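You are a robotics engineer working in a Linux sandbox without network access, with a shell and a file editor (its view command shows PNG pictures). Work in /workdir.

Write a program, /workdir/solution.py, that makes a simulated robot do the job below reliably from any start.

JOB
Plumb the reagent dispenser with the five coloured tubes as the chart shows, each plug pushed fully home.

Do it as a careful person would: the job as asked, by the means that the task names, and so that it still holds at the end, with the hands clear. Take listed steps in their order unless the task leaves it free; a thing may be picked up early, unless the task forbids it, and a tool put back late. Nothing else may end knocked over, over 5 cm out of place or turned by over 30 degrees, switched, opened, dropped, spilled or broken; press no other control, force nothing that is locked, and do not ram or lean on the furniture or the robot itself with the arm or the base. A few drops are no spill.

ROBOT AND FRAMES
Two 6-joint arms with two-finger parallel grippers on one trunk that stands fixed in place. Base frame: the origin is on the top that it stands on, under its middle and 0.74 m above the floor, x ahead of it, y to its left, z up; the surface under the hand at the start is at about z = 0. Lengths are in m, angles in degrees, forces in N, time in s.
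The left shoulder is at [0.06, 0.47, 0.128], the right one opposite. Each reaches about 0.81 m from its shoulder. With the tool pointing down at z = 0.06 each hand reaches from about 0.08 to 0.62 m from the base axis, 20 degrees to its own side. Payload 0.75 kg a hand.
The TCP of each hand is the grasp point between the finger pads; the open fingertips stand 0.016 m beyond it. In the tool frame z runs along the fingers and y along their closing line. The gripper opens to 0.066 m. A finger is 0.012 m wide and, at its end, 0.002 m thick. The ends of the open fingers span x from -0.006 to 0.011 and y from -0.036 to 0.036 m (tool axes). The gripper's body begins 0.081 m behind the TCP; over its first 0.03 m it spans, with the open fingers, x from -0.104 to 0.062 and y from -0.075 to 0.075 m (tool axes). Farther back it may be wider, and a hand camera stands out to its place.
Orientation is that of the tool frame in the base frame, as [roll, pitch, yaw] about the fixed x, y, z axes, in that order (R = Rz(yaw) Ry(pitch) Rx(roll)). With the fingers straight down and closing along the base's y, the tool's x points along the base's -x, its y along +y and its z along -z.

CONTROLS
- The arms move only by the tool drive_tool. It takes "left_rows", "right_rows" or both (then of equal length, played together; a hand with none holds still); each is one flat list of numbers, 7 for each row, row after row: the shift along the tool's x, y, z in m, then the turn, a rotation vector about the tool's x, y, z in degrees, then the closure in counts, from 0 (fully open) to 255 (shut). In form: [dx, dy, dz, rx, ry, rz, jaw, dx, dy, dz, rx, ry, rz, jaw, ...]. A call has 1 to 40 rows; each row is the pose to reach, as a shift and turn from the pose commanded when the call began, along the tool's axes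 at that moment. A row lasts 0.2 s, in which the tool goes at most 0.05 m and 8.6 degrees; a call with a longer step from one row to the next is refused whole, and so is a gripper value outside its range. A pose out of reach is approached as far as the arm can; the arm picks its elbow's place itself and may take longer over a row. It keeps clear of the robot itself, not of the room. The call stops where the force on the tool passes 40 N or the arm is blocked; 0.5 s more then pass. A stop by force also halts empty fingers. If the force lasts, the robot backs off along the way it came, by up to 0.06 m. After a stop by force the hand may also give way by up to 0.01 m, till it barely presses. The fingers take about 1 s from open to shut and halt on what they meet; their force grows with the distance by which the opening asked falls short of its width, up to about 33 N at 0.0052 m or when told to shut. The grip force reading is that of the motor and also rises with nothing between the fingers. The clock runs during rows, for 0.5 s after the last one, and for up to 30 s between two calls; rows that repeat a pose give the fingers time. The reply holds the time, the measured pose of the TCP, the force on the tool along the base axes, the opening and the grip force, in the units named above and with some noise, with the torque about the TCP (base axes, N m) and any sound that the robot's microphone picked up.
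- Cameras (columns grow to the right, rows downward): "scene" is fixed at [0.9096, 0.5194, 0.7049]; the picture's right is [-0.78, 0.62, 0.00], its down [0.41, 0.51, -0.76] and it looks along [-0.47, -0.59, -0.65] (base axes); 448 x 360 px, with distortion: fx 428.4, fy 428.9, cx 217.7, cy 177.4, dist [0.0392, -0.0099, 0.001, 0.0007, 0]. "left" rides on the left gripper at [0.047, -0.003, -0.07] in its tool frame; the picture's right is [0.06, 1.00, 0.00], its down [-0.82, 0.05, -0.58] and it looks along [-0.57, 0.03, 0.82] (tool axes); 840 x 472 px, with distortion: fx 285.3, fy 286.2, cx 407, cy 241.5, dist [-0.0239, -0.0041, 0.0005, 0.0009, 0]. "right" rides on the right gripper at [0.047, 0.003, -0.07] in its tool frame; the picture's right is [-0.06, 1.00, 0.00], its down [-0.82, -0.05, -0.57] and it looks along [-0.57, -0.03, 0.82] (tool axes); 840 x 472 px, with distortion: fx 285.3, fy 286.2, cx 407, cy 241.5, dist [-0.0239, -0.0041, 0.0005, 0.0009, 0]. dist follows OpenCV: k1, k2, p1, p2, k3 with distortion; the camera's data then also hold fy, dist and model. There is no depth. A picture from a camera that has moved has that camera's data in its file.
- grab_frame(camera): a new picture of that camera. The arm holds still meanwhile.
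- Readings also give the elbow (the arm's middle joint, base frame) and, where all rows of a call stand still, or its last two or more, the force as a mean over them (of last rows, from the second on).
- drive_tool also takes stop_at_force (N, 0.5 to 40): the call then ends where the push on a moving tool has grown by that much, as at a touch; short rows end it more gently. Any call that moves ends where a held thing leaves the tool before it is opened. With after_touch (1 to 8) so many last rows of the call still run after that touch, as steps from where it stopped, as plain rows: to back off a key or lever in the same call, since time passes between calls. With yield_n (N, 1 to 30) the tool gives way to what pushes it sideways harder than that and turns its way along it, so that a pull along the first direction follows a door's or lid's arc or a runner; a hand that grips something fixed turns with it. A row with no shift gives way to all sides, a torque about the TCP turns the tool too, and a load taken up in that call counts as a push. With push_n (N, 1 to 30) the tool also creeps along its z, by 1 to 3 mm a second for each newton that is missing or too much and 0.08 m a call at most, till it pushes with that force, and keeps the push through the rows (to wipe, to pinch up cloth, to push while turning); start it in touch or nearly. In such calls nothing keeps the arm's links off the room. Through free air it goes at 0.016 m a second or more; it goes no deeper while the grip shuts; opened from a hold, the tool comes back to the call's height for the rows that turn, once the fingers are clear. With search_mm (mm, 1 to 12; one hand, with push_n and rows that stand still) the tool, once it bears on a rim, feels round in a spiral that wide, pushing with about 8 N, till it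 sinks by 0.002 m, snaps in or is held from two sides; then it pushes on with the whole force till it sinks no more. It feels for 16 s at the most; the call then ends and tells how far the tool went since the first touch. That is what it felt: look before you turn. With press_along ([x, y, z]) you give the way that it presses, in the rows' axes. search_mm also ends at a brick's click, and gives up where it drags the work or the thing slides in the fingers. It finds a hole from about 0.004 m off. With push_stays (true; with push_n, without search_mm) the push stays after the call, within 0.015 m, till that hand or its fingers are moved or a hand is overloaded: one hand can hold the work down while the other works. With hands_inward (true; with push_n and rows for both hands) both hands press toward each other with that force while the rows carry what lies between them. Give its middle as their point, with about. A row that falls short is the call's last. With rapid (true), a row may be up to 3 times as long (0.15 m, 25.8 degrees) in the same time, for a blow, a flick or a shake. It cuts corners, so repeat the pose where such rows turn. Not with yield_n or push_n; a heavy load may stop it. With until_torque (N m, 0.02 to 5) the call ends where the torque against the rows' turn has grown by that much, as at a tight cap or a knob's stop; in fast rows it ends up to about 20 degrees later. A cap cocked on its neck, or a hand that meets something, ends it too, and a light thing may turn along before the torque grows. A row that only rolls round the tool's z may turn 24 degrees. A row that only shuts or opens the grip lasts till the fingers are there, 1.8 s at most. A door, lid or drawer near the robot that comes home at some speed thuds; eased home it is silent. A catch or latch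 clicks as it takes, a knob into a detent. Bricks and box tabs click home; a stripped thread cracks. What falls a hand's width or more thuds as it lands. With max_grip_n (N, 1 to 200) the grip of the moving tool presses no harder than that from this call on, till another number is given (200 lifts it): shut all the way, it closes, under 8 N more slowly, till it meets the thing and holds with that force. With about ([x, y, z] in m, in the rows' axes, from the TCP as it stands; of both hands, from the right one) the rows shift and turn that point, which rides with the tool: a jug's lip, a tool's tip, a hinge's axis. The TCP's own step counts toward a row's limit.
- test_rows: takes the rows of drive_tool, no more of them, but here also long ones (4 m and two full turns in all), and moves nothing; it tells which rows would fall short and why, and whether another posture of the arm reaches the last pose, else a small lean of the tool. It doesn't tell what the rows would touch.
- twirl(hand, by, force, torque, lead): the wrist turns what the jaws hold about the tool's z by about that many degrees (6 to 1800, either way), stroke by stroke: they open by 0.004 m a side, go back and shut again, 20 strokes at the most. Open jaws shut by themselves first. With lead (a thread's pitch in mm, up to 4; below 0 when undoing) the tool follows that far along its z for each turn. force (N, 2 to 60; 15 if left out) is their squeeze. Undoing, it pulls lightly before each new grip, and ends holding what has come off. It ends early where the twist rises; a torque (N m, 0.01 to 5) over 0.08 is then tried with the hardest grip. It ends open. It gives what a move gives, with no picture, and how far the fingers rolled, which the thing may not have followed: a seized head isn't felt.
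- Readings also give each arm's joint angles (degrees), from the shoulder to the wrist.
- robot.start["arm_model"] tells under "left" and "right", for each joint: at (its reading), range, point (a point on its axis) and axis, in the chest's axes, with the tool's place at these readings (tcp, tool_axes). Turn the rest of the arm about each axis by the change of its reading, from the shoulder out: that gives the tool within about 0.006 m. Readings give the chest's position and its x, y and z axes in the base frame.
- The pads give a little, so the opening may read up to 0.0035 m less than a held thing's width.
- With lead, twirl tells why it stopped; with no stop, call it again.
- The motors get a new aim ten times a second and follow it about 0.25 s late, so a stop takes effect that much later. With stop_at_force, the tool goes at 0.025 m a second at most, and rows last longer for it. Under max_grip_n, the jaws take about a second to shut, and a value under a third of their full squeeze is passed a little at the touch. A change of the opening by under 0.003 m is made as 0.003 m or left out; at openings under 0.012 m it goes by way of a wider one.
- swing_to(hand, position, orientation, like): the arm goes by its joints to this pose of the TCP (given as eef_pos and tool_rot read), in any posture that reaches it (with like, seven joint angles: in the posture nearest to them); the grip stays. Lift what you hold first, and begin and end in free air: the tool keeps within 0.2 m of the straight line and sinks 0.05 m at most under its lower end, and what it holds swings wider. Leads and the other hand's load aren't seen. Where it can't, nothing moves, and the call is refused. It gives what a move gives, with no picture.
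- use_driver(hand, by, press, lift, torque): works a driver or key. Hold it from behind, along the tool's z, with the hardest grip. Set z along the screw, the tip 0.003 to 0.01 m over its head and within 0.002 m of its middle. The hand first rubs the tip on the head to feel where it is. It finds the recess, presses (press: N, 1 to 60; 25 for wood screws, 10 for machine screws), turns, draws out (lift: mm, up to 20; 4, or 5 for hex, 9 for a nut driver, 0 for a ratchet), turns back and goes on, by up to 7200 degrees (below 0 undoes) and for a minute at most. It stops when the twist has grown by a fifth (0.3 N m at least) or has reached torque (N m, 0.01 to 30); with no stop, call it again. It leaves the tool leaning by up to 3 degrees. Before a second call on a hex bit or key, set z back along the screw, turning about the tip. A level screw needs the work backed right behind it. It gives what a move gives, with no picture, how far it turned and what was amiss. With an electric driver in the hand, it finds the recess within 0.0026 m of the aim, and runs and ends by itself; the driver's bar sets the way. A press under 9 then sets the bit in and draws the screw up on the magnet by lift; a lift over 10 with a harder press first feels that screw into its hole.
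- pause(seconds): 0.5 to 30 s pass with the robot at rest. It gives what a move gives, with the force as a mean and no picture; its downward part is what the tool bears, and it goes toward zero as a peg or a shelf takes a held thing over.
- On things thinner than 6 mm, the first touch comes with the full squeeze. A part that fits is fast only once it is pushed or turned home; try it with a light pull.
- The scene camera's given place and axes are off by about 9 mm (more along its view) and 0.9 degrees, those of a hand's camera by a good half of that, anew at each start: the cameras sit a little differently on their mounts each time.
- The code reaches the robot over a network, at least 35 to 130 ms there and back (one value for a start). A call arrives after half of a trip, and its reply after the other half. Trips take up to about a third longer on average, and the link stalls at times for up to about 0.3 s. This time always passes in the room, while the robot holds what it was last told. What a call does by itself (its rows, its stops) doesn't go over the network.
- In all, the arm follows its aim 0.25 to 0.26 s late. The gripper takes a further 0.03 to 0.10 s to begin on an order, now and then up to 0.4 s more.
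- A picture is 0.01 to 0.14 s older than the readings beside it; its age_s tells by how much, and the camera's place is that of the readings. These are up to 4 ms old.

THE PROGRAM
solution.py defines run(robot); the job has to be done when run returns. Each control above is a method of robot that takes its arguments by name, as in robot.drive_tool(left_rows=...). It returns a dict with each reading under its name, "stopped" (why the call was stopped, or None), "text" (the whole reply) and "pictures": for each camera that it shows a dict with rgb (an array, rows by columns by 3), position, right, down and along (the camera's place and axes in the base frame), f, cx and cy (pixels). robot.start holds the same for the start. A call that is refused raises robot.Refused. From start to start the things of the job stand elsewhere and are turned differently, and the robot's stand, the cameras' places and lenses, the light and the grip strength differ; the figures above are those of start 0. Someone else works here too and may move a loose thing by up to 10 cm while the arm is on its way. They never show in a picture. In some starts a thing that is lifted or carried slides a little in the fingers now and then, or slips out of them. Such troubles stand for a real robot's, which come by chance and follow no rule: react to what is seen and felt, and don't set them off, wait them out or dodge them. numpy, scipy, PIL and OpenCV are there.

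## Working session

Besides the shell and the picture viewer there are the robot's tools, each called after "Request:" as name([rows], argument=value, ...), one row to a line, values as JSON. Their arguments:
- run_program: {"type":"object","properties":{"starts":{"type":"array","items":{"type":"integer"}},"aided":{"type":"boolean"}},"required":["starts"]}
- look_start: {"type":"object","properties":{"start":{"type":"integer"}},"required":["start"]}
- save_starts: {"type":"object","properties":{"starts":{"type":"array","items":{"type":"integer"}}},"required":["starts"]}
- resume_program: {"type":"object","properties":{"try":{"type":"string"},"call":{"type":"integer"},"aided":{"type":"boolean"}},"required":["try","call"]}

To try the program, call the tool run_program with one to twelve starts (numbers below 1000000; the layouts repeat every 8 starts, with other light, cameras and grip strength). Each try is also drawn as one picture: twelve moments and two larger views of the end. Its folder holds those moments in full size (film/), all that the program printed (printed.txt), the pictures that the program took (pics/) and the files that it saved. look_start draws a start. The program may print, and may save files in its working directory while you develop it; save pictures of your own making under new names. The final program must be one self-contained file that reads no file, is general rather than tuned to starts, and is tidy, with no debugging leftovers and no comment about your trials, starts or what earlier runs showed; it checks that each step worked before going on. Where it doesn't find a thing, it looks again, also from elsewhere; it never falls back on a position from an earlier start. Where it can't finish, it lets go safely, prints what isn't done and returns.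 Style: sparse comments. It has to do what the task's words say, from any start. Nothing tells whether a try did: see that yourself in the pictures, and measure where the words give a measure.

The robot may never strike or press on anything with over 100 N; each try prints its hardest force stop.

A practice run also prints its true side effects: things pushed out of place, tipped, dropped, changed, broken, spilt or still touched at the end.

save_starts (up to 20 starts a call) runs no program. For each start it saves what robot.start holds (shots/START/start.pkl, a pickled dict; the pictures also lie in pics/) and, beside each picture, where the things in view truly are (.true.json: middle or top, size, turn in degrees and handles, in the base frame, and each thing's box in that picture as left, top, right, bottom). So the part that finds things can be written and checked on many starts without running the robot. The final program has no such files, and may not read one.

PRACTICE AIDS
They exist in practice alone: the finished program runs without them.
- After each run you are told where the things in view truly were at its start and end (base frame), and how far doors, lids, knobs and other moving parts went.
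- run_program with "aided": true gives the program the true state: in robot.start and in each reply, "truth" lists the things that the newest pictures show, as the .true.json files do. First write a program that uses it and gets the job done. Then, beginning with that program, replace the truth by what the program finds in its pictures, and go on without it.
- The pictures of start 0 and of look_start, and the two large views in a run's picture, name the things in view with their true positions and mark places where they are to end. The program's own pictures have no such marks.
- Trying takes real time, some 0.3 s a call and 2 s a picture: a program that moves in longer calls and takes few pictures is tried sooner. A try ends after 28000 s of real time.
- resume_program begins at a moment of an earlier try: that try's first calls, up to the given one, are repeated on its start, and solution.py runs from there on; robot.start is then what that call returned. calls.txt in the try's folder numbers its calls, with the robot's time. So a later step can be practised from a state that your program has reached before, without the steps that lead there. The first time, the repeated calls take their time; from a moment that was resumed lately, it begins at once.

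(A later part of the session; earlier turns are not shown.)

```bash
cd /workdir; cat src/p5_arm.py src/p6_room.py
```

```text
# ---------------------------------------------------------------- the arms

class Trouble(Exception):
    """A step that did not work."""


class Link:
    """Calls the robot; keeps its newest readings and what it has heard."""

    def __init__(self, robot):
        self.robot, self.readings, self.heard = robot, dict(robot.start), ""

    def call(self, name, **arguments):
        try:
            reply = getattr(self.robot, name)(**arguments)
        except self.robot.Refused as refusal:
            raise Trouble(f"{name} was refused: {refusal}") from refusal
        self.readings.update(reply)
        self.heard += "".join(line for line in reply["text"].splitlines() if line.startswith("heard"))
        return reply

    def picture(self, camera):
        return View(self.call("grab_frame", camera=camera)["pictures"][camera])


def whitener(info, floor):
    return np.linalg.cholesky(np.linalg.inv(np.linalg.inv(info + np.eye(6)) + np.linalg.inv(floor))).T


class Arm:
    """One arm with its camera. Poses are true ones in the dispenser's frame; postures are joint readings."""

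    def __init__(self, link, side):
        self.link, self.side = link, side
        self.nominal = self.chain = Chain(link.robot.start, side)
        first = View(link.robot.start["pictures"][side])
        self.given_mount = self.mount = self.nominal.tool(self.q).inverse() @ first.pose
        self.finger_views, self.finger_fit, self.wide_view = [first.at(self.mount)], None, None
        self.first_shoulder, self.sightings, self.errors = self.nominal.shoulder, [], np.zeros(17)
        self.aim, self.bias, self.load, self.jaw, self.held = None, np.zeros(6), 0, 0, None

    def reading(self, name):
        return self.link.readings[f"{self.side}_{name}"]

    @property
    def q(self):
        return self.nominal.solve(Pose(self.reading("eef_pos"), Rotation.from_euler("xyz", self.reading("tool_rot"), degrees=True).as_matrix()))

    @property
    def gap(self):
        return float(self.reading("width"))

    @property
    def tool(self):
        return self.chain.tool(self.q)

    @property
    def grasp(self):
        """The tool's pose in the frame of the held plug, whose x is taken toward the hand."""
        return plug_frame(self.held.frame.p, self.held.axis, -UP).inverse()

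    def tail(self, q):
        """Where the tube is, a little behind the held plug."""
        return (self.chain.tool(q) @ self.held.frame @ Pose(TAIL)).p

    def stand_in(self, frame):
        self.first_shoulder = frame.inverse() @ self.nominal.shoulder
        self.sightings, self.errors = [], np.zeros(17)
        self.chain = self.nominal.changed(self.first_shoulder, np.zeros(6))

    def look(self):
        view = self.link.picture(self.side)
        if len(self.finger_views) < 4 and self.jaw == 0:
            self.finger_views.append(view.at(self.given_mount))
            self.finger_fit = sight_fingers(self.finger_views, self.gap)
            self.mount = self.finger_fit.frame
        view.pose = self.tool @ self.mount
        mask_fingers(view, self.mount, self.gap, 2)
        if self.jaw == 0:
            self.wide_view = view
        return view

    def outlook(self, q):
        """A view that tells what the camera would have in its picture in this posture."""
        return self.wide_view.at(self.chain.tool(q) @ self.mount)

    def sight(self, view, plugged=()):
        """Puts the view where the dispenser shows it to be and learns from that; tells whether it could."""
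        metres, degrees = ((0.015, 4.0), (0.008, 2.5), (0.005, 1.5), (0.002, 0.5))[min(len(self.sightings), 3)]
        fit = sight_dispenser(view, metres, degrees, plugged)
        if fit.found < 120 or fit.share < 0.5:
            return False
        view.pose = fit.frame
        self.sightings.append((self.q, fit.frame, whitener(fit.info, spread(0.001, 0.15))))
        self.calibrate()
        return True

    def calibrate(self):
        """Fits the shoulder's place, the joints' offsets and the camera's mount to all sightings."""
        postures, poses, weights = zip(*self.sightings)
        seen = Pose([pose.p for pose in poses], [pose.R for pose in poses])
        sigma = np.r_[0.02, 0.02, 0.002, np.radians([0.15, 0.15, 3]), 1, 1, 2.5, 2.5, 2.5]
        fingers = whitener(25 * self.finger_fit.info + spread(0.01, 0.4), spread(0.0003, 0.1))

        def model(x):
            return self.nominal.changed(self.first_shoulder.nudged(x[:6]), np.r_[0, x[6:11]]), self.finger_fit.frame.nudged(x[11:])

        def misfit(x):
            chain, mount = model(x)
            eye = chain.tool(np.array(postures)) @ mount
            steps = np.c_[seen.p - eye.p, turn_vector(seen.R @ np.swapaxes(eye.R, 1, 2))]
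            return np.r_[apply(np.array(weights), steps).ravel(), x[:11] / sigma, fingers @ x[11:]]

        self.errors = least_squares(misfit, self.errors, x_scale=np.r_[sigma, [0.002] * 6], loss="soft_l1", f_scale=2, max_nfev=12).x
        self.chain, self.mount = model(self.errors)

    def anchor(self):
        """Rows count from the commanded pose; where that is unknown, the present one is commanded."""
        if self.aim is None:
            self.aim, self.load = self.q - self.chain.slop(self.q)[0], 0
            pose = self.nominal.tool(self.aim)
            with contextlib.suppress(Trouble):
                self.link.call("swing_to", hand=self.side, position=pose.p.tolist(), like=np.insert(self.aim, 2, 0).tolist(),
                               orientation=Rotation.from_matrix(pose.R).as_euler("xyz", degrees=True).tolist())

    def rows(self, aims):
        steps = self.nominal.tool(self.aim).inverse() @ self.nominal.tool(aims)
        return np.c_[steps.p, np.degrees(turn_vector(steps.R)), np.full(len(aims), self.jaw)].ravel().tolist()

    def aims_for(self, path):
        """Aims that make the soft joints follow the postures."""
        sag, band = self.chain.slop(path)
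        moves = np.diff(np.vstack([self.q, path]), axis=0)
        lead, leads = (self.aim - self.load - self.q + sag[0] + self.bias).clip(-band[0], band[0]), []
        for move, limit in zip(moves, band):
            lead = (lead + 6 * move).clip(-limit, limit)
            leads.append(lead)
        return path - sag - self.bias + np.array(leads)

    def straight(self, pose):
        path = self.chain.solve(self.tool.line_to(pose))
        if self.chain.slack(path).min() < min(self.chain.slack(self.q), 0) - 3:
            raise Trouble("a pose is out of reach")
        return path

    def slide(self, pose, pace=0.02):
        follow([self], self.straight(pose)[:, None], pace)

    def settle(self, pose, tolerance=0.0007, tries=3):
        """Goes straight to the pose and corrects what the joints fall short of."""
        for _ in range(tries):
            self.slide(pose, 0.01)
            if norm(self.tool.p - pose.p) < tolerance:
                break

    def press(self, pose, force):
        """Heads for the pose while the held plug is pushed down with this extra force."""
        self.anchor()
        corners = np.array([self.q, self.chain.solve(pose)])
        if np.isnan(corners).any():
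            raise Trouble("a pose is out of reach")
        path = paced([self], corners[:, None], 0.001, 1.0)[:, 0]
        path = np.vstack([path, path[-1:].repeat(max(3 - len(path), 1), 0)])
        load = self.chain.give(self.q, self.held.frame.p, -force * UP)
        loads = self.load + (load - self.load) * np.minimum(np.arange(1, len(path) + 1) / 3, 1)[:, None]
        aims, self.load = self.aims_for(path) + loads, load
        drive([self], aims[:, None])

    def grip(self, gap):
        self.anchor()
        jaw = int(np.clip(255 * (1 - gap / FULL_GAP), 0, 255))
        if jaw != self.jaw or abs(self.gap - gap) > 0.02:
            self.jaw, self.held = jaw, None
            drive([self], self.aim[None, None])


def drive(arms, aims):
    """Plays the aims (rows x arms x joints). After a stop the commanded poses are unknown."""
    for part in np.array_split(aims, (len(aims) + 39) // 40):
        reply = arms[0].link.call("drive_tool", **{f"{arm.side}_rows": arm.rows(part[:, k]) for k, arm in enumerate(arms)})
        for k, arm in enumerate(arms):
            arm.aim = None if reply["stopped"] else part[-1, k]
        if reply["stopped"]:
            raise Trouble(f"the arm was stopped: {reply['stopped']}")


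def paced(arms, path, pace, degrees=6.5):
    """The path (rows x arms x joints) in rows of at most `pace` metres, without its first one."""
    fine, cost = dense(path, 1.0), 1e-9
    for k, arm in enumerate(arms):
        tools = arm.chain.tool(fine[:, k])
        turns = np.degrees(norm(turn_vector(tools.R[1:] @ np.swapaxes(tools.R[:-1], 1, 2))))
        cost = np.maximum(cost, np.maximum(norm(np.diff(tools.p, axis=0)) / pace, turns / degrees))
    cost = np.r_[0, np.cumsum(cost)]
    marks = np.linspace(0, cost[-1], int(cost[-1]) + 2)[1:]
    return np.apply_along_axis(lambda joint: np.interp(marks, cost, joint), 0, fine)


def follow(arms, path, pace=0.035):
    """Takes the arms through the postures (rows x arms x joints) together."""
    for arm in arms:
        arm.anchor()
    path = paced(arms, np.concatenate([[[arm.q for arm in arms]], path]), pace)
    aims = np.stack([np.vstack([arm.aim, arm.aims_for(path[:, k])]) for k, arm in enumerate(arms)], 1)
    drive(arms, np.concatenate([paced(arms, aims[k:k + 2], 0.048, 8.3) for k in range(len(path))]))
    for k, arm in enumerate(arms):
        arm.bias, arm.load = (arm.bias + 0.3 * (arm.q - path[-1, k])).clip(-0.4, 0.4), 0


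# ---------------------------------------------------------------- keeping clear

TABLE = Box((-2, 2), (-2, 2), (-1, 0))
HULL = Box((-0.045, 0.045), (-0.36, 0.284), (0, 0.16))
BEHIND = [Box((-0.06, 0), (-0.25, 0.36), (0, 0.305), CHART_FACE.shifted([-0.07, 0, 0]))]
CELL, CELL_COUNTS, FIRST_CELL = 0.006, (71, 141, 61), np.array([-0.21, -0.45, 0])
CELLS = FIRST_CELL + CELL * np.indices(CELL_COUNTS).reshape(3, -1).T
DETOURS = ((0, 0), (0, 0.05), (0.06, 0.03), (0, 0.1), (0.06, 0.1), (0, 0.16), (0, 0.22))


def in_sight(view, points, screens, reach=0.45):
    seen = view.shows(view.project(points), 4) & (norm(points - view.pose.p) < reach)
    seen[seen] = ~hidden_by(screens, view.pose.p, points[seen])
    return seen


class Thicket:
    """The cells in which the fitted tubes may be: all that they can reach, less those that pictures show to be empty."""

    def __init__(self):
        self.cells, self.field = {}, None

    def span(self, colour, ends, length):
        cells = CELLS[norm(CELLS - ends[0]) + norm(CELLS - ends[1]) < length]
        self.cells[colour], self.field = cells[distance_to(DISPENSER, cells) > 0.003], None

    def drop(self, colour):
        if self.cells.pop(colour, None) is not None:
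            self.field = None

    def carve(self, view, screens):
        for colour, cells in self.cells.items():
            gaps = cv2.distanceTransform((view.layer(colour) < 0.35).astype(np.uint8), cv2.DIST_L2, 5)
            bare = sample(gaps, view.project(cells)) > 2.5 + 0.7 * CELL * view.focal[0] / np.maximum(view.depth(cells), 0.02)
            self.cells[colour], self.field = cells[~(bare & in_sight(view, cells, screens))], None

    def distance(self, points):
        if self.field is None:
            empty = np.ones(CELL_COUNTS, bool)
            for cells in self.cells.values():
                empty[tuple(np.round((cells - FIRST_CELL) / CELL).astype(int).T)] = False
            self.field = np.float32(empty if empty.all() else CELL * ndimage.distance_transform_edt(empty))
        index = (np.nan_to_num(points).reshape(-1, 3) - FIRST_CELL) / CELL
        return ndimage.map_coordinates(self.field, index.T, order=1, cval=1.0).reshape(np.shape(points)[:-1])


class Room:
    """What the arms have to keep clear of, in the dispenser's frame."""

    def __init__(self, arms):
        self.arms, self.chart, self.plugged, self.hanging = arms, BEHIND, {}, []
        self.thicket, self.random = Thicket(), np.random.default_rng(0)

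    def other(self, arm):
        return self.arms[arm is self.arms[0]]

    @property
    def base(self):
        """The robot's base frame."""
        arm = max(self.arms, key=lambda a: len(a.sightings))
        return arm.chain.shoulder @ arm.nominal.shoulder.inverse()

    def solids(self, plugged=None):
        stems = [part for port in (self.plugged if plugged is None else plugged) for part in stem(port)]
        return [Group(HULL, DISPENSER + stems), TABLE, MAST.placed(self.base)] + self.chart + self.hanging

    def screens(self):
        return DISPENSER + [part for port in self.plugged for part in stem(port)] + self.chart + [MAST.placed(self.base)]

    def on_bench(self, place):
        return (BENCH.distance(place) < 0) & (distance_to(DISPENSER[1:6], place) > 0.003) & (distance_to(CAPS + self.chart, place) > (0.006 if place[2] < 0.012 else 0.012))

    def spheres(self, arm, q, gap=None, tips=True):
        gap = arm.gap if gap is None else gap
        centres, radii = arm.chain.spheres(q, gap)
        if not tips:
            return centres, radii
        ends = [[0.0025, s * (gap / 2 + 0.003), 0.011] for s in (-1, 1)]
        if arm.held:
            ends += list(arm.held.frame.out([0.016 * UP, 0 * UP]))
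        tool = arm.chain.tool(q)
        ends = tool.p[..., None, :] + np.array(ends) @ np.swapaxes(tool.R, -1, -2)
        return np.concatenate([centres, ends], -2), np.r_[radii, [0.007] * ends.shape[-2]]

    def free(self, arm, q, solids=None, **hand):
        """The least distance from the arm in these postures to the solids."""
        centres, radii = self.spheres(arm, q, **hand)
        return (distance_to(self.solids() if solids is None else solids, centres) - radii).min(-1)

    def brush(self, arm, q, margin=0.008, **hand):
        """How deep each of the arm's spheres reaches into the fitted tubes; these give way, but may catch on it."""
        centres, radii = self.spheres(arm, q, **hand)
        return np.maximum(radii + margin - self.thicket.distance(centres), 0)

    def apart(self, arm, q, theirs=None, **hand):
        """The least distance between the arm in these postures and the other one, less a margin."""
        other = self.other(arm)
        (a, ra), (b, rb) = self.spheres(arm, q, **hand), self.spheres(other, other.q if theirs is None else theirs)
        squares = np.sum(a * a, -1)[..., None] + np.sum(b * b, -1)[..., None, :] - 2 * a @ np.swapaxes(b, -1, -2)
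        return (np.sqrt(np.maximum(squares, 0)) - ra[:, None] - rb).min((-1, -2)) - 0.01

    def clearance(self, arm, q, **hand):
        return np.minimum(self.free(arm, q, **hand), self.apart(arm, q, **hand))

    def route(self, goals, margin=0.02, leeway=None, effort=400, most_drag=0.0012):
        """A clear path (rows x arms x joints) to the goals (arm: posture), or None; `leeway` must stay positive on it too."""
        arms = list(goals)
        ends = np.array([[arm.q for arm in arms], list(goals.values())])
        solids = self.solids()

        def distances(path):
            between = self.apart(arms[0], path[:, 0], path[:, 1] if len(arms) > 1 else None)
            return np.stack([self.free(arm, path[:, k], solids) for k, arm in enumerate(arms)] + [between], 1)

        def beside(end, back, up):
            return np.array([arm.chain.solve(arm.chain.tool(q).back(back).shifted(up * UP)) for arm, q in zip(arms, ends[end])])

        def faults(corners):
            """How far the path falls short of being clear, and how far it drags the arms through the tubes."""
            if np.isnan(corners).any():
                return np.inf, np.inf
            path = dense(corners, 3.0)
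            places = [arm.chain.tool(path[:, k]).p for k, arm in enumerate(arms)]
            gone = np.stack([norm(p[:, None] - p[[0, -1]]) for p in places], -1)
            gone = np.concatenate([gone, gone.max(-1, keepdims=True)], -1)
            spare = [distances(path) - np.minimum(margin, (at_ends - 0.003 + 0.2 * gone).min(1))]
            spare += [0.002 * (arm.chain.slack(path[:, k]) - min(arm.chain.slack(ends[:, k]).min(), 0) + 1) for k, arm in enumerate(arms)]
            spare += [leeway(dict(zip(arms, np.swapaxes(path, 0, 1))))] if leeway else []
            depths = np.hstack([self.brush(arm, path[:, k], 0.012) for k, arm in enumerate(arms)])
            steps = np.hstack([norm(np.gradient(self.spheres(arm, path[:, k])[0], axis=0)) for k, arm in enumerate(arms)])
            drag, inside = np.sum(depths * steps), np.maximum(depths - 0.012, 0)
            spare += [10 * (most_drag + 0.05 * inside[[0, -1]].sum() - np.sum(inside * steps))]
            return sum(np.maximum(-part, 0).sum() for part in spare), drag and drag + 1e-6 * np.abs(np.diff(path, axis=0)).sum()

        at_ends, best, corners = distances(ends), (np.inf, np.inf), None
        for a, b in sorted(itertools.product(DETOURS, repeat=2), key=np.sum):
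            trial = np.array([ends[0], beside(0, a[0], a[1] / 3), *np.linspace(beside(0, *a), beside(1, *b), 6), beside(1, b[0], b[1] / 3), ends[1]])
            trial = trial[np.r_[True, ~(np.abs(np.diff(trial, axis=0)).max((1, 2)) < 1e-6)]] if np.ptp(ends, axis=0).max() > 0.01 else trial
            if (found := faults(trial)) < best:
                best, corners = found, trial
            if best == (0, 0):
                break
        for step in range(effort * (corners is not None)):
            if best == (0, 0) or (best[0] == 0 and step > 150):
                break
            bump = np.exp(-((np.arange(len(corners)) - self.random.uniform(1, len(corners) - 2)) / self.random.uniform(0.6, 3)) ** 2)
            bump[[0, -1]] = 0
            push = self.random.normal(size=ends[0].shape) * [1, 1, 1, 2, 2, 2] * self.random.uniform(1, 12)
            trial = corners + bump[:, None, None] * push * (self.random.random(push.shape) < 0.4)
            if (found := faults(trial)) < best:
                best, corners = found, trial
        return corners if best[0] == 0 else None

    def go(self, goals, pace=0.035, **options):
        path = self.route(goals, **options)
        if path is None:
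            raise Trouble("no clear way for the arm")
        follow(list(goals), path, pace)

    def viewpoints(self, arm, target, distances, steepness=(55, 90), headings=(0, 360), count=1500, near=None, rolls=180):
        """Clear postures whose camera sees the target ahead of the fingers, the nearest to `near` or the present one first."""
        draw = self.random.uniform
        sight = (rz(draw(*headings, count)) @ ry(draw(*steepness, count)))[..., 0]
        x = unit(np.cross(np.cross(sight, level(heading(-sight) + draw(-rolls, rolls, count))), sight))
        R = np.stack([x, np.cross(sight, x), sight], -1) @ ry(12)
        eyes = target - sight * draw(*distances, count)[:, None]
        q = arm.chain.solve(Pose(eyes - apply(R, arm.mount.p), R))
        q = q[(arm.chain.slack(q) > 5) & ~hidden_by(DISPENSER, target + 0.004 * UP, eyes)][:600]
        q = q[(self.clearance(arm, q) > 0.03) & ~self.brush(arm, q, 0.015).any(-1)] if len(q) else q
        return q[np.argsort(norm((q - (arm.q if near is None else near)) * [2, 2, 2, 1, 1, 0.7]))]
```

```bash
cd /workdir; cat src/p7_survey.py
```

```text
# ---------------------------------------------------------------- getting to know the bench

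HOME, CLEARLY_HOME = 0.0022, 0.0017


class Survey:
    """Finds the dispenser, the chart and the tubes, and calibrates the arms on the way."""

    def __init__(self, link, room):
        self.link, self.room, self.views, self.swatches = link, room, [], None

    @staticmethod
    def parked(arm):
        return arm.nominal.solve(Pose((0.36, 0.44 if arm.side == "left" else -0.44, 0.26), ry(170)))

    def park(self, arm):
        if np.abs(self.parked(arm) - arm.q).max() > 5:
            path = self.room.route({arm: self.parked(arm)})
            if path is None:
                self.room.go({arm: self.parked(arm)}, most_drag=1.0)
            else:
                follow([arm], path)

    def view(self, arm, postures):
        """A picture from the first of the postures that the arm can get to, or None."""
        for q in postures[:4]:
            path = self.room.route({arm: q})
            if path is not None:
                follow([arm], path)
                arm.grip(FULL_GAP)
                return arm.look()
        return None

    @staticmethod
    def new_postures(arm, postures, eyes=None):
        """The postures, first those that are far from these eyes, or else from the arm's earlier sightings."""
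        if eyes is None:
            novelty = cdist(postures, [q for q, _, _ in arm.sightings]).min(1) / 60
        else:
            novelty = cdist((arm.chain.tool(postures) @ arm.mount).p, eyes + [9 * UP]).min(1) / 0.15
        return postures[np.argsort(-np.minimum(novelty, 1), kind="stable")]

    def first_sight(self, arm):
        """Looks for the dispenser, first where the arm believes it to be."""
        side = 0.08 if arm.side == "left" else -0.12
        elsewhere = [self.room.base.out((x, y + side, 0.06)) for y in (0, -side) for x in (0.25, 0.4, 0.12)]
        for target in [np.array([0, side, 0.06]), np.array([0.02, 0, 0.06])] + elsewhere:
            postures = self.room.viewpoints(arm, target, (0.27, 0.34), (60, 90), count=3000)
            view = self.view(arm, postures[np.abs(arm.chain.tool(postures).R[:, 1, 1]) > 0.85])
            if view is None:
                continue
            base = arm.chain.shoulder @ arm.nominal.shoulder.inverse()
            frame, score = find_dispenser(view.at(base.inverse() @ view.pose))
            if score > 12:
                arm.stand_in(frame)
                view.pose = arm.tool @ arm.mount
                if arm.sight(view):
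                    return
                arm.stand_in(base.inverse())
        raise Trouble("the dispenser was not found")

    def calibrate(self, arm):
        self.first_sight(arm)
        side = 1 if arm.side == "left" else -1
        for x, y in itertools.islice(itertools.cycle(((0, 0), (0.03, 0.15), (0.08, 0.04), (0.08, 0.14))), 10):
            target = np.array([x, side * y - 0.03, 0.12 if side * y < -0.06 and x < 0.05 else 0.065])
            view = self.view(arm, self.new_postures(arm, self.room.viewpoints(arm, target, (0.24, 0.32), (60, 90))))
            if view is not None and arm.sight(view):
                self.views.append(view)
            if len(arm.sightings) >= 5:
                return
        raise Trouble("the dispenser could not be seen well enough")

    def study_chart(self, arm, scene):
        """Finds the chart and returns what it says."""
        views = list(self.views)
        frame, score = find_chart(views + [scene], Pose((-0.25, 0.05, 0)), 0.25)
        for attempt in range(8):
            target = frame.out(on_chart([self.room.random.uniform(-0.1, 0.1) if attempt else -0.03], [0.17]))[0]
            if score < 12 and attempt % 2:
                target = np.array([-0.25, self.room.random.uniform(-0.15, 0.2), 0.15])
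            if attempt in (3, 6):
                self.park(arm)
                arm = self.room.other(arm)
            far = 0.12 - target[0]
            postures = self.room.viewpoints(arm, target, (far, far + 0.15), (10, 60), (130, 230), 6000)
            view = self.view(arm, self.new_postures(arm, postures, [view.pose.p for view in views[len(self.views):]]))
            if view is None:
                continue
            views.append(view)
            frame, score = find_chart(views, Pose((-0.25, 0.05, 0)), 0.25)
            wanted = read_chart(views, frame)
            if wanted:
                self.room.chart = [part.placed(frame) for part in CHART]
                self.swatches = frame.out(on_chart([KEY_ACROSS] * len(KEY_UP), KEY_UP))
                return wanted
        raise Trouble("the chart could not be read")

    def begin(self):
        """Returns the two ports of each colour."""
        left, right = self.room.arms
        frame, _ = find_dispenser(View(self.link.robot.start["pictures"]["scene"]))
        for arm in self.room.arms:
            arm.stand_in(frame)
        for arm in self.room.arms:
            self.park(arm)
        scene = self.link.picture("scene")
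        frame, _ = find_dispenser(scene)
        for arm in self.room.arms:
            arm.stand_in(frame)
        self.calibrate(left)
        self.park(left)
        right.stand_in(self.room.base.inverse())
        self.calibrate(right)
        return self.study_chart(right, scene.at(self.room.base @ scene.pose))

    def find_tubes(self):
        """Returns the plugs of each colour, and the pairs of colours of which the first had better be taken before the second."""
        g = grid(x=np.arange(0.08, 0.23, 0.03), y=np.arange(-0.42, 0.37, 0.03))
        views = self.views + list(self.cover(lambda: np.c_[g["x"], g["y"], 0 * g["x"]], self.views, (55, 90), 0.07))
        plugs, self.views = {colour: self.plugs_in(views, colour) for colour in COLOURS}, []
        votes = collections.Counter(pair for view in views for pair, count in crossings(view, self.room.screens()).items() if count >= 5)
        outermost = {colour: max([0] + [plug.frame.p[0] for plug in found]) for colour, found in plugs.items()}
        return plugs, [(a, b) for a, b in votes if votes[a, b] > 1 and (votes[b, a] < 2 or outermost[a] > outermost[b])]

    def plugs_in(self, views, colour):
        decoys = [(seat_frame(port, 0).p, 0.012) for port, fitted in self.room.plugged.items() if fitted == colour]
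        decoys.append((self.swatches[COLOURS.index(colour)], 0.025))
        return find_plugs(views, colour, self.room.on_bench, self.room.screens(), decoys)[:2]

    def look_at(self, target, earlier):
        """A picture of the target by the nearer arm, from elsewhere than the earlier views; None if there's no way."""
        for arm in sorted(self.room.arms, key=lambda a: norm(a.chain.shoulder.p - target)):
            self.park(self.room.other(arm))
            postures = self.room.viewpoints(arm, target, (0.22, 0.32), (50, 90), count=2500)
            view = self.view(arm, self.new_postures(arm, postures, [view.pose.p for view in earlier]))
            if view is not None:
                return view
        return None

    def search(self, colour, guess):
        """Looks over the bench, first around the guess; yields the loose plugs of the colour as the pictures come."""
        spots = [np.array([x, y, 0.01]) for x in (0.14, -0.06) for y in (-0.33, -0.11, 0.11, 0.33)]
        views = []
        for target in [guess, guess] + sorted(spots, key=lambda spot: norm(spot - guess)):
            view = self.look_at(target, views)
            if view is not None:
                views = self.views = views[-2:] + [view]
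                if len(views) > 1:
                    yield self.plugs_in(views, colour)

    def litter(self, places):
        """The share of the table around each place that was covered with tubes at the last search."""
        g = grid(x=np.arange(-30, 31, 2), y=np.arange(-30, 31, 2), z=(3,))
        points = places[:, None] * [1, 1, 0] + 0.001 * np.c_[g["x"], g["y"], g["z"]]
        shares = [np.zeros(len(places))]
        for view in self.views:
            uv = view.project(points)
            shares.append(np.mean(view.shows(uv) & np.any([sample(view.layer(colour), uv) > 0.5 for colour in COLOURS], 0), 1))
        return np.max(shares, 0)

    def best_view(self, targets, distances, steepness, gain, least):
        """A picture of one of the targets for which `gain` is greatest; None if that stays under `least`."""
        options = []
        for arm, target in itertools.product(self.room.arms, targets):
            postures = self.room.viewpoints(arm, target, distances, steepness, count=4000)
            other = self.room.other(arm)
            effort = np.abs(other.q - self.parked(other)).max() / 1000
            options += [(gain(arm.outlook(q)) / (1 + effort + np.abs(q - arm.q).max() / 1000), arm, q) for q in postures[::len(postures) // 40 + 1]]
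        for _, arm, q in sorted((option for option in options if option[0] > least), key=lambda option: -option[0])[:4]:
            self.park(self.room.other(arm))
            view = self.view(arm, [q])
            if view is not None:
                return view
        return None

    def cover(self, spots, earlier, steepness, least):
        """Yields pictures that, with the earlier ones, show from several sides the places that `spots` gives."""
        views, screens = list(earlier), self.room.screens()
        for _ in range(8):
            points = spots()
            points = points[self.room.random.permutation(len(points))[:300]]
            if len(points) < 30:
                return
            sights = [(in_sight(view, points, screens), unit(points - view.pose.p)) for view in views]
            need = 0.55 ** sum((seen for seen, _ in sights), np.zeros(len(points)))

            def gain(view):
                rays = unit(points - view.pose.p)
                fresh = np.min([need] + [need * np.where(seen, norm(np.cross(rays, old)) / 0.6, 1) for seen, old in sights], 0)
                return np.mean(fresh * in_sight(view, points, [RACK]))

            view = self.best_view([np.average(points, 0, need), *points[np.argsort(-need)[:2]]], (0.24, 0.36), steepness, gain, least)
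            if view is None:
                return
            views.append(view)
            yield view

    def trace(self):
        """Looks at the fitted tubes, to learn where they run."""
        thicket = self.room.thicket
        for view in self.cover(lambda: np.vstack([np.zeros((0, 3)), *thicket.cells.values()]), [], (20, 90), 0.14):
            thicket.carve(view, self.room.screens())

    def gauge(self):
        """How high each plug stands in its port, seen from close by and low down; None for those that can't be seen so."""
        readings, eyes, screens = {port: [] for port in self.room.plugged}, collections.defaultdict(list), self.room.screens()

        def worth(view, port):
            middle = seat_frame(port, 0).p
            toward = view.pose.p - middle
            front = middle + 0.012 * unit(toward * [1, 1, 0]) + np.array([[-0.008], [0.008]]) * UP
            new = all(angle(toward, eye - middle) > 20 for eye in eyes[port])
            plain = self.room.thicket.distance(np.linspace(middle + 0.035 * unit(toward), view.pose.p, 15)).min() > 0.003
            return new * in_sight(view, front, screens, 0.2).all() * (angle(toward, UP) > 58) * (1.3 - 2 * norm(toward) - 0.6 * (not plain))

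        tries = collections.Counter()
        while pending := [port for port, heights in readings.items() if tries[port] < 4 and len(heights) < 3 and not 0 < len(heights) == sum(h < CLEARLY_HOME for h in heights)]:
            tries[pending[0]] += 1
            view = self.best_view([seat_frame(pending[0], 0).p], (0.12, 0.19), (0, 30),
                                  lambda outlook: worth(outlook, pending[0]) and sum(worth(outlook, port) for port in pending), 0.1)
            for port in [port for port in pending if view is not None and worth(view, port)]:
                eyes[port].append(view.pose.p)
                height = standing_height(view.at(sight_port(view, port, self.room.plugged, []).frame), port, self.room.plugged[port])
                readings[port].append(np.inf if height is None else height)
        return {port: np.median(heights) if heights else None for port, heights in readings.items()}
```

```bash
cd /workdir; cat src/p8_plan.py
```

```text
# ---------------------------------------------------------------- choosing poses

PAD = np.array([0.0025, 0, 0.0125])
LEAN = 53.0
HOVER = 0.0145
OPEN = 0.029
HEADINGS = np.arange(0, 360, 5.0)


def grasp_pose(lean=LEAN, flip=0.0, yaw=0.0):
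    """The tool in a plug's frame, leaning by so many degrees from the plug's axis toward its x."""
    R = rx(yaw) @ ry(-lean) @ rz(flip)
    return Pose(-0.0015 * UP - R @ PAD, R)


def finger_room(frame, others):
    """How far to the -y and the +y side of a plug the fingers should come down, so as to pass between it and the others."""
    near = [p[1] for other in others if abs((p := frame.into(other.frame.p))[2]) < 0.025 and abs(p[0]) < 0.012]
    return [max(min([OPEN / 2] + [abs(y) / 2 - 0.001 for y in near if y * sign > 0]), 0.0085) for sign in (-1, 1)]


class Planner:
    def __init__(self, room):
        self.room, self.arms = room, room.arms

    def ease(self, arm, tools, gap, solids=None):
        """How much room the arm has with the tool in these poses, in metres; nearness to a joint's limit counts as less."""
        q = arm.chain.solve(tools)
        ease = 0.002 * arm.chain.slack(q).clip(-10, 10)
        able = ease > 0
        if able.any():
            ease[able] = np.minimum(ease[able], self.room.free(arm, q[able], solids, gap=gap, tips=False))
        return ease

    def seat_ease(self, arm, port, grasp, solids):
        """For each of HEADINGS, the room that the arm has while it pushes a plug into the port."""
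        seats = seat_frame(port, HEADINGS) @ grasp
        return np.min([self.ease(arm, tools, 0.02, solids) for tools in (seats.shifted(-0.001 * UP), seats.shifted(0.04 * UP), seats.back(0.035))], 0)

    def brushing(self, arm, tools, gap):
        """What speaks against these poses of the tool, as they are among the fitted tubes."""
        q = arm.chain.solve(tools)
        return np.where(np.isnan(q).any(-1), 1.0, 100 * self.room.brush(arm, np.nan_to_num(q), gap=gap).sum(-1))

    def best_seat(self, arm, port, grasp, partner, near=None):
        """The plug's frame in the port that suits the arm best, and the room it then has; `partner` is the tube's other port."""
        seats = seat_frame(port, HEADINGS)
        ease = self.seat_ease(arm, port, grasp, self.room.solids(set(self.room.plugged) - {port} | {partner}))
        q = arm.chain.solve(seats @ grasp)
        cost = 6 * np.exp(-ease / 0.005) + np.exp(-arm.chain.slack(q) / 15) + 0.5 * level(HEADINGS) @ unit(mouth(partner) - mouth(port))
        tools = seats @ grasp
        cost += sum(self.brushing(arm, way, 0.02) for way in (tools, tools.shifted(0.04 * UP), tools.back(0.05), tools.back(0.1))) / 3
        eyes = (tools @ arm.mount).p + HOVER * UP
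        cost += 3 * hidden_by([stem(other)[0] for other in self.room.plugged if other != port], mouth(port), eyes)
        best = np.argmin(cost + np.nan_to_num(norm(q - (q if near is None else near))) / 200)
        return seats[best], ease[best]

    def seat_room(self, arm, grasp, port, partner):
        """The room that the arm has when it pushes a plug that is held like this into the port; below zero if it can't."""
        pad = grasp.out(PAD)
        sound = 35 < angle(grasp.R[:, 2], UP) < 79 and grasp.R[1, 1] > 0.9 and abs(pad[0]) < 0.006 and -0.01 < pad[2] < 0.005
        return self.best_seat(arm, port, grasp, partner)[1] if sound else -1.0

    def schedule(self, wanted, plugs, stacked):
        """Orders the tubes and shares out their ports so that the hands have most room: (colour, {arm: port}).

        Other things being equal, upper tubes go before lower ones and outer ones before inner ones.
        """
        bare = {(arm, port): self.seat_ease(arm, port, grasp_pose(), self.room.solids(())) for arm in self.arms for port in PORTS}
        beside = {(arm, port, other): self.seat_ease(arm, port, grasp_pose(), stem(other))
                  for arm, port in bare for other in PORTS if 0 < abs(PORTS[other][0] - PORTS[port][0]) < 0.12}

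        def cost(arm, port, taken, done):
            ease = np.min([bare[arm, port]] + [beside.get((arm, port, other), bare[arm, port]) for other in taken], 0).max()
            arches = sum(np.prod([PORTS[end][0] - PORTS[port][0] for end in wanted[colour]]) < 0 for colour in done)
            return 6 * np.exp(-ease / 0.003) + arches

        plans = {frozenset(): (0.0, [])}
        for count in range(len(COLOURS)):
            for done, (sum_so_far, steps) in [item for item in plans.items() if len(item[0]) == count]:
                taken = [port for colour in done for port in wanted[colour]]
                for colour, (a, b), flip in itertools.product(COLOURS, (self.arms, self.arms[::-1]), (1, -1)):
                    first, second = wanted[colour][::flip]
                    crossed = (a.side == "left") == (PORTS[first][0] < PORTS[second][0])
                    total = sum_so_far + cost(a, first, taken, done) + cost(b, second, taken + [first], done)
                    total += 0.5 * crossed + 2 * first.startswith("bottle") + 0.8 * sum(lower == colour and upper not in done for upper, lower in stacked)
                    total += 0.05 * count * max([0] + [abs(plug.frame.p[1]) for plug in plugs[colour]])
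                    if colour not in done and total < plans.get(done | {colour}, (np.inf,))[0]:
                        plans[done | {colour}] = (total, steps + [(colour, {a: first, b: second})])
        return plans[frozenset(COLOURS)][1]

    def grasps(self, arm, plug, others=(), cord=None, near=None):
        """The arm's ways to take the plug, the best first: cost, the plug's frame, and the tool in it."""
        if plug.lying:
            g = grid(lean=(LEAN, 47, 60, 70, 80, 90, 105, 120), flip=(0, 180), yaw=(0, -12, 12, -24, 24), roll=(0,))
        else:
            g = grid(lean=(LEAN, 47, 59, 65, 75, 90, 115), flip=(0, 180), yaw=(0,), roll=np.arange(0, 360, 10))
        frames = plug_frame(plug.frame.p, plug.axis) @ Pose(np.zeros((len(g["roll"]), 3)), rz(g["roll"]))
        grasps = grasp_pose(g["lean"], g["flip"], g["yaw"])
        tools = frames @ grasps
        ease = np.minimum(self.ease(arm, tools, 0.03), self.ease(arm, tools.back(0.05), 0.03))
        able = np.nonzero(ease > 0.001)[0]
        q = arm.chain.solve(tools[able])
        ease[able] = np.minimum(ease[able], self.room.apart(arm, q, gap=0.03))
        cost = np.abs(g["lean"] - LEAN) / 10 + g["flip"] / 60 + np.abs(g["yaw"]) / 12 + 4 * np.exp(-ease / 0.005) + 30 * plug.clutter
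        cost[able] += 2 * np.exp(-self.room.free(arm, q, others, gap=0.028).clip(0) / 0.003) + norm(q - (q if near is None else near)) / 100
        cost[able] += (self.brushing(arm, tools[able], 0.03) + self.brushing(arm, tools[able].back(0.05), 0.03)) / 2
        if cord and len(able):
            cost[able] += 6 * np.exp(-self.room.free(arm, q, [cord], gap=0.036).clip(-0.002) / 0.005)
        return [(cost[k], frames[k], grasps[k]) for k in np.argsort(cost) if ease[k] > 0.001]

    def grasps_for(self, arm, plug, port, partner, **scene):
        """Like `grasps`, with more cost for those that leave little or no room at the port."""
        ways, rooms = [], {}
        for cost, frame, grasp in self.grasps(arm, plug, **scene)[:40]:
            kind = round(angle(grasp.R[:, 2], UP) / 3), grasp.R[1, 1] > 0
            if kind not in rooms:
                rooms[kind] = self.seat_room(arm, grasp, port, partner)
            ways.append((cost + 3 * np.exp(-max(rooms[kind], 0) / 0.004), frame, grasp))
        return sorted(ways, key=lambda way: way[0])

    def catch_costs(self, arm, place, near):
        """The tool's poses for taking a plug that hangs straight down at the place, and what speaks against each."""
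        tools = plug_frame(place + 0 * level(HEADINGS), 0 * level(HEADINGS) - UP, level(HEADINGS)) @ grasp_pose()
        q = np.nan_to_num(arm.chain.solve(tools))
        cost = 6 * np.exp(-self.ease(arm, tools, 0.03).clip(-0.002) / 0.007) + norm(q - near).clip(0, 200) / 100
        cost += self.brushing(arm, tools, 0.03).clip(0, 20)
        return tools, ndimage.uniform_filter1d(cost, 5, mode="wrap")

    def hanging_holds(self, holder, rotations, offsets, middle, near):
        """Poses for the holder's tool with the places where the free plug then hangs, the best first.

        With the tool in one of the `rotations`, the free plug hangs at that one's offset from it. The other hand
        has to take it, in a posture like `near`; the tube is then to go to `middle`.
        """
        catcher = self.room.other(holder)
        g = grid(x=(0.11, 0.14, 0.17), y=np.arange(-0.24, 0.25, 0.03), z=(0.07, 0.1, 0.13, 0.17))
        places = np.c_[g["x"], g["y"], g["z"]]
        catching = np.array([self.catch_costs(catcher, place, near)[1].min() for place in places])
        catching += np.abs(g["y"] - middle[1]) / 0.15 + g["z"] / 0.2 + 0.3 * self.room.random.random(len(places))
        catching += 4 * np.exp(-self.room.thicket.distance(places[:, None] + np.arange(0, 0.2, 0.02)[:, None] * UP).min(1) / 0.025)
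        holds, bending = [], 0.8 * (1 - (rotations @ holder.held.axis)[:, 2])
        for k in np.argsort(catching)[:60]:
            tools = Pose(places[k] - offsets, rotations)
            q = holder.chain.solve(tools)
            cost = 6 * np.exp(-holder.chain.slack(q).clip(-20) / 8) + np.nan_to_num(norm(q - holder.q)) / 200 + bending
            best = np.argmin(cost)
            if holder.chain.slack(q[best]) > 0:
                holds.append((cost[best] + catching[k], tools[best], places[k]))
        return [hold[1:] for hold in sorted(holds, key=lambda hold: hold[0])]

    def waiting_postures(self, arm, port, partner, busy, tether):
        """Where the arm may wait near its port, while the other one in the `busy` postures plugs in the tube's other end."""
        seat, _ = self.best_seat(arm, port, arm.grasp, partner, arm.q)
        g = grid(x=np.arange(-0.12, 0.19, 0.03), y=np.arange(-0.15, 0.16, 0.03), z=(0.03, 0.06, 0.1, 0.14, 0.18), yaw=(0, -30, 30))
        shifts = np.c_[g["x"], g["y"], g["z"]]
        tools = Pose(seat.p + shifts, rz(g["yaw"]) @ seat.R) @ arm.grasp
        q = arm.chain.solve(tools)
        able = (self.ease(arm, tools, 0.015) > 0.015) & (norm(arm.tail(q) - seat_frame(partner, 0).out(TAIL)) < tether - 0.03)
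        q, cost = q[able], (norm(shifts) / 0.05 + np.abs(g["yaw"]) / 60)[able]
        apart = np.min([self.room.apart(arm, q, theirs) for theirs in busy], 0)
        cost += 4 * np.exp(-apart / 0.01) + 2 * self.brushing(arm, tools[able], 0.015)
        return [q[k] for k in np.argsort(cost) if apart[k] > 0.005]

    def resting_poses(self, arm, takers, origin, stretch, litter):
        """Poses of the tool that lay its plug on the open table, the best first.

        One of the `takers` is to grip it well there. The tube comes from `origin`, and needs `stretch` of table;
        `litter` tells what lies around places.
        """
        yaws = np.arange(0, 360, 15)
        g = grid(x=(0.09, 0.115, 0.14, 0.165), y=np.arange(-0.45, 0.43, 0.03), yaw=yaws)
        places = np.c_[g["x"], g["y"], np.full(len(g["x"]), BODY_FLAT)]
        retakes, costs = plug_frame(places, level(g["yaw"])) @ grasp_pose(), []
        for taker in takers:
            ease = np.minimum(self.ease(taker, retakes, 0.03), self.ease(taker, retakes.back(0.05), 0.03))
            costs.append(12 * np.exp(-ease.clip(0) / 0.004) + self.brushing(taker, retakes, 0.03))
        cost = ndimage.uniform_filter1d(np.min(costs, 0).reshape(-1, len(yaws)), 3, mode="wrap").ravel()
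        drawn = (places - origin) * [1, 1, 0]
        cost += (angle(drawn, level(g["yaw"])) / 45) ** 2 + np.maximum(stretch - norm(drawn), 0) / 0.05
        spots = places[::len(yaws)]
        curtains = np.linspace(origin * [1, 1, 0], spots, 12, axis=1)[:, :, None] + np.arange(0, 0.2, 0.03)[:, None] * UP
        cost += (30 * litter(spots) + 2 * np.exp(-self.room.thicket.distance(curtains).min((1, 2)) / 0.02)).repeat(len(yaws))
        options = []
        for dip, rise in ((0, 0.0025), (15, 0.005), (45, 0.012)):
            tools = plug_frame(places + rise * UP, (rz(g["yaw"]) @ ry(dip))[..., 0]) @ arm.grasp
            ease = np.minimum(self.ease(arm, tools, 0.03), self.ease(arm, tools.shifted(0.03 * UP), 0.03))
            able = np.nonzero(ease > 0.002)[0]
            q = arm.chain.solve(tools[able])
            own = dip / 25 + 3 * np.exp(-ease[able] / 0.004) + norm(q - arm.q) / 150 + self.brushing(arm, tools[able], 0.03)
            options += [(total, tools[k]) for k, total, apart in zip(able, cost[able] + own, self.room.apart(arm, q)) if apart > 0.01]
        return [tool for _, tool in sorted(options, key=lambda option: option[0])]
```

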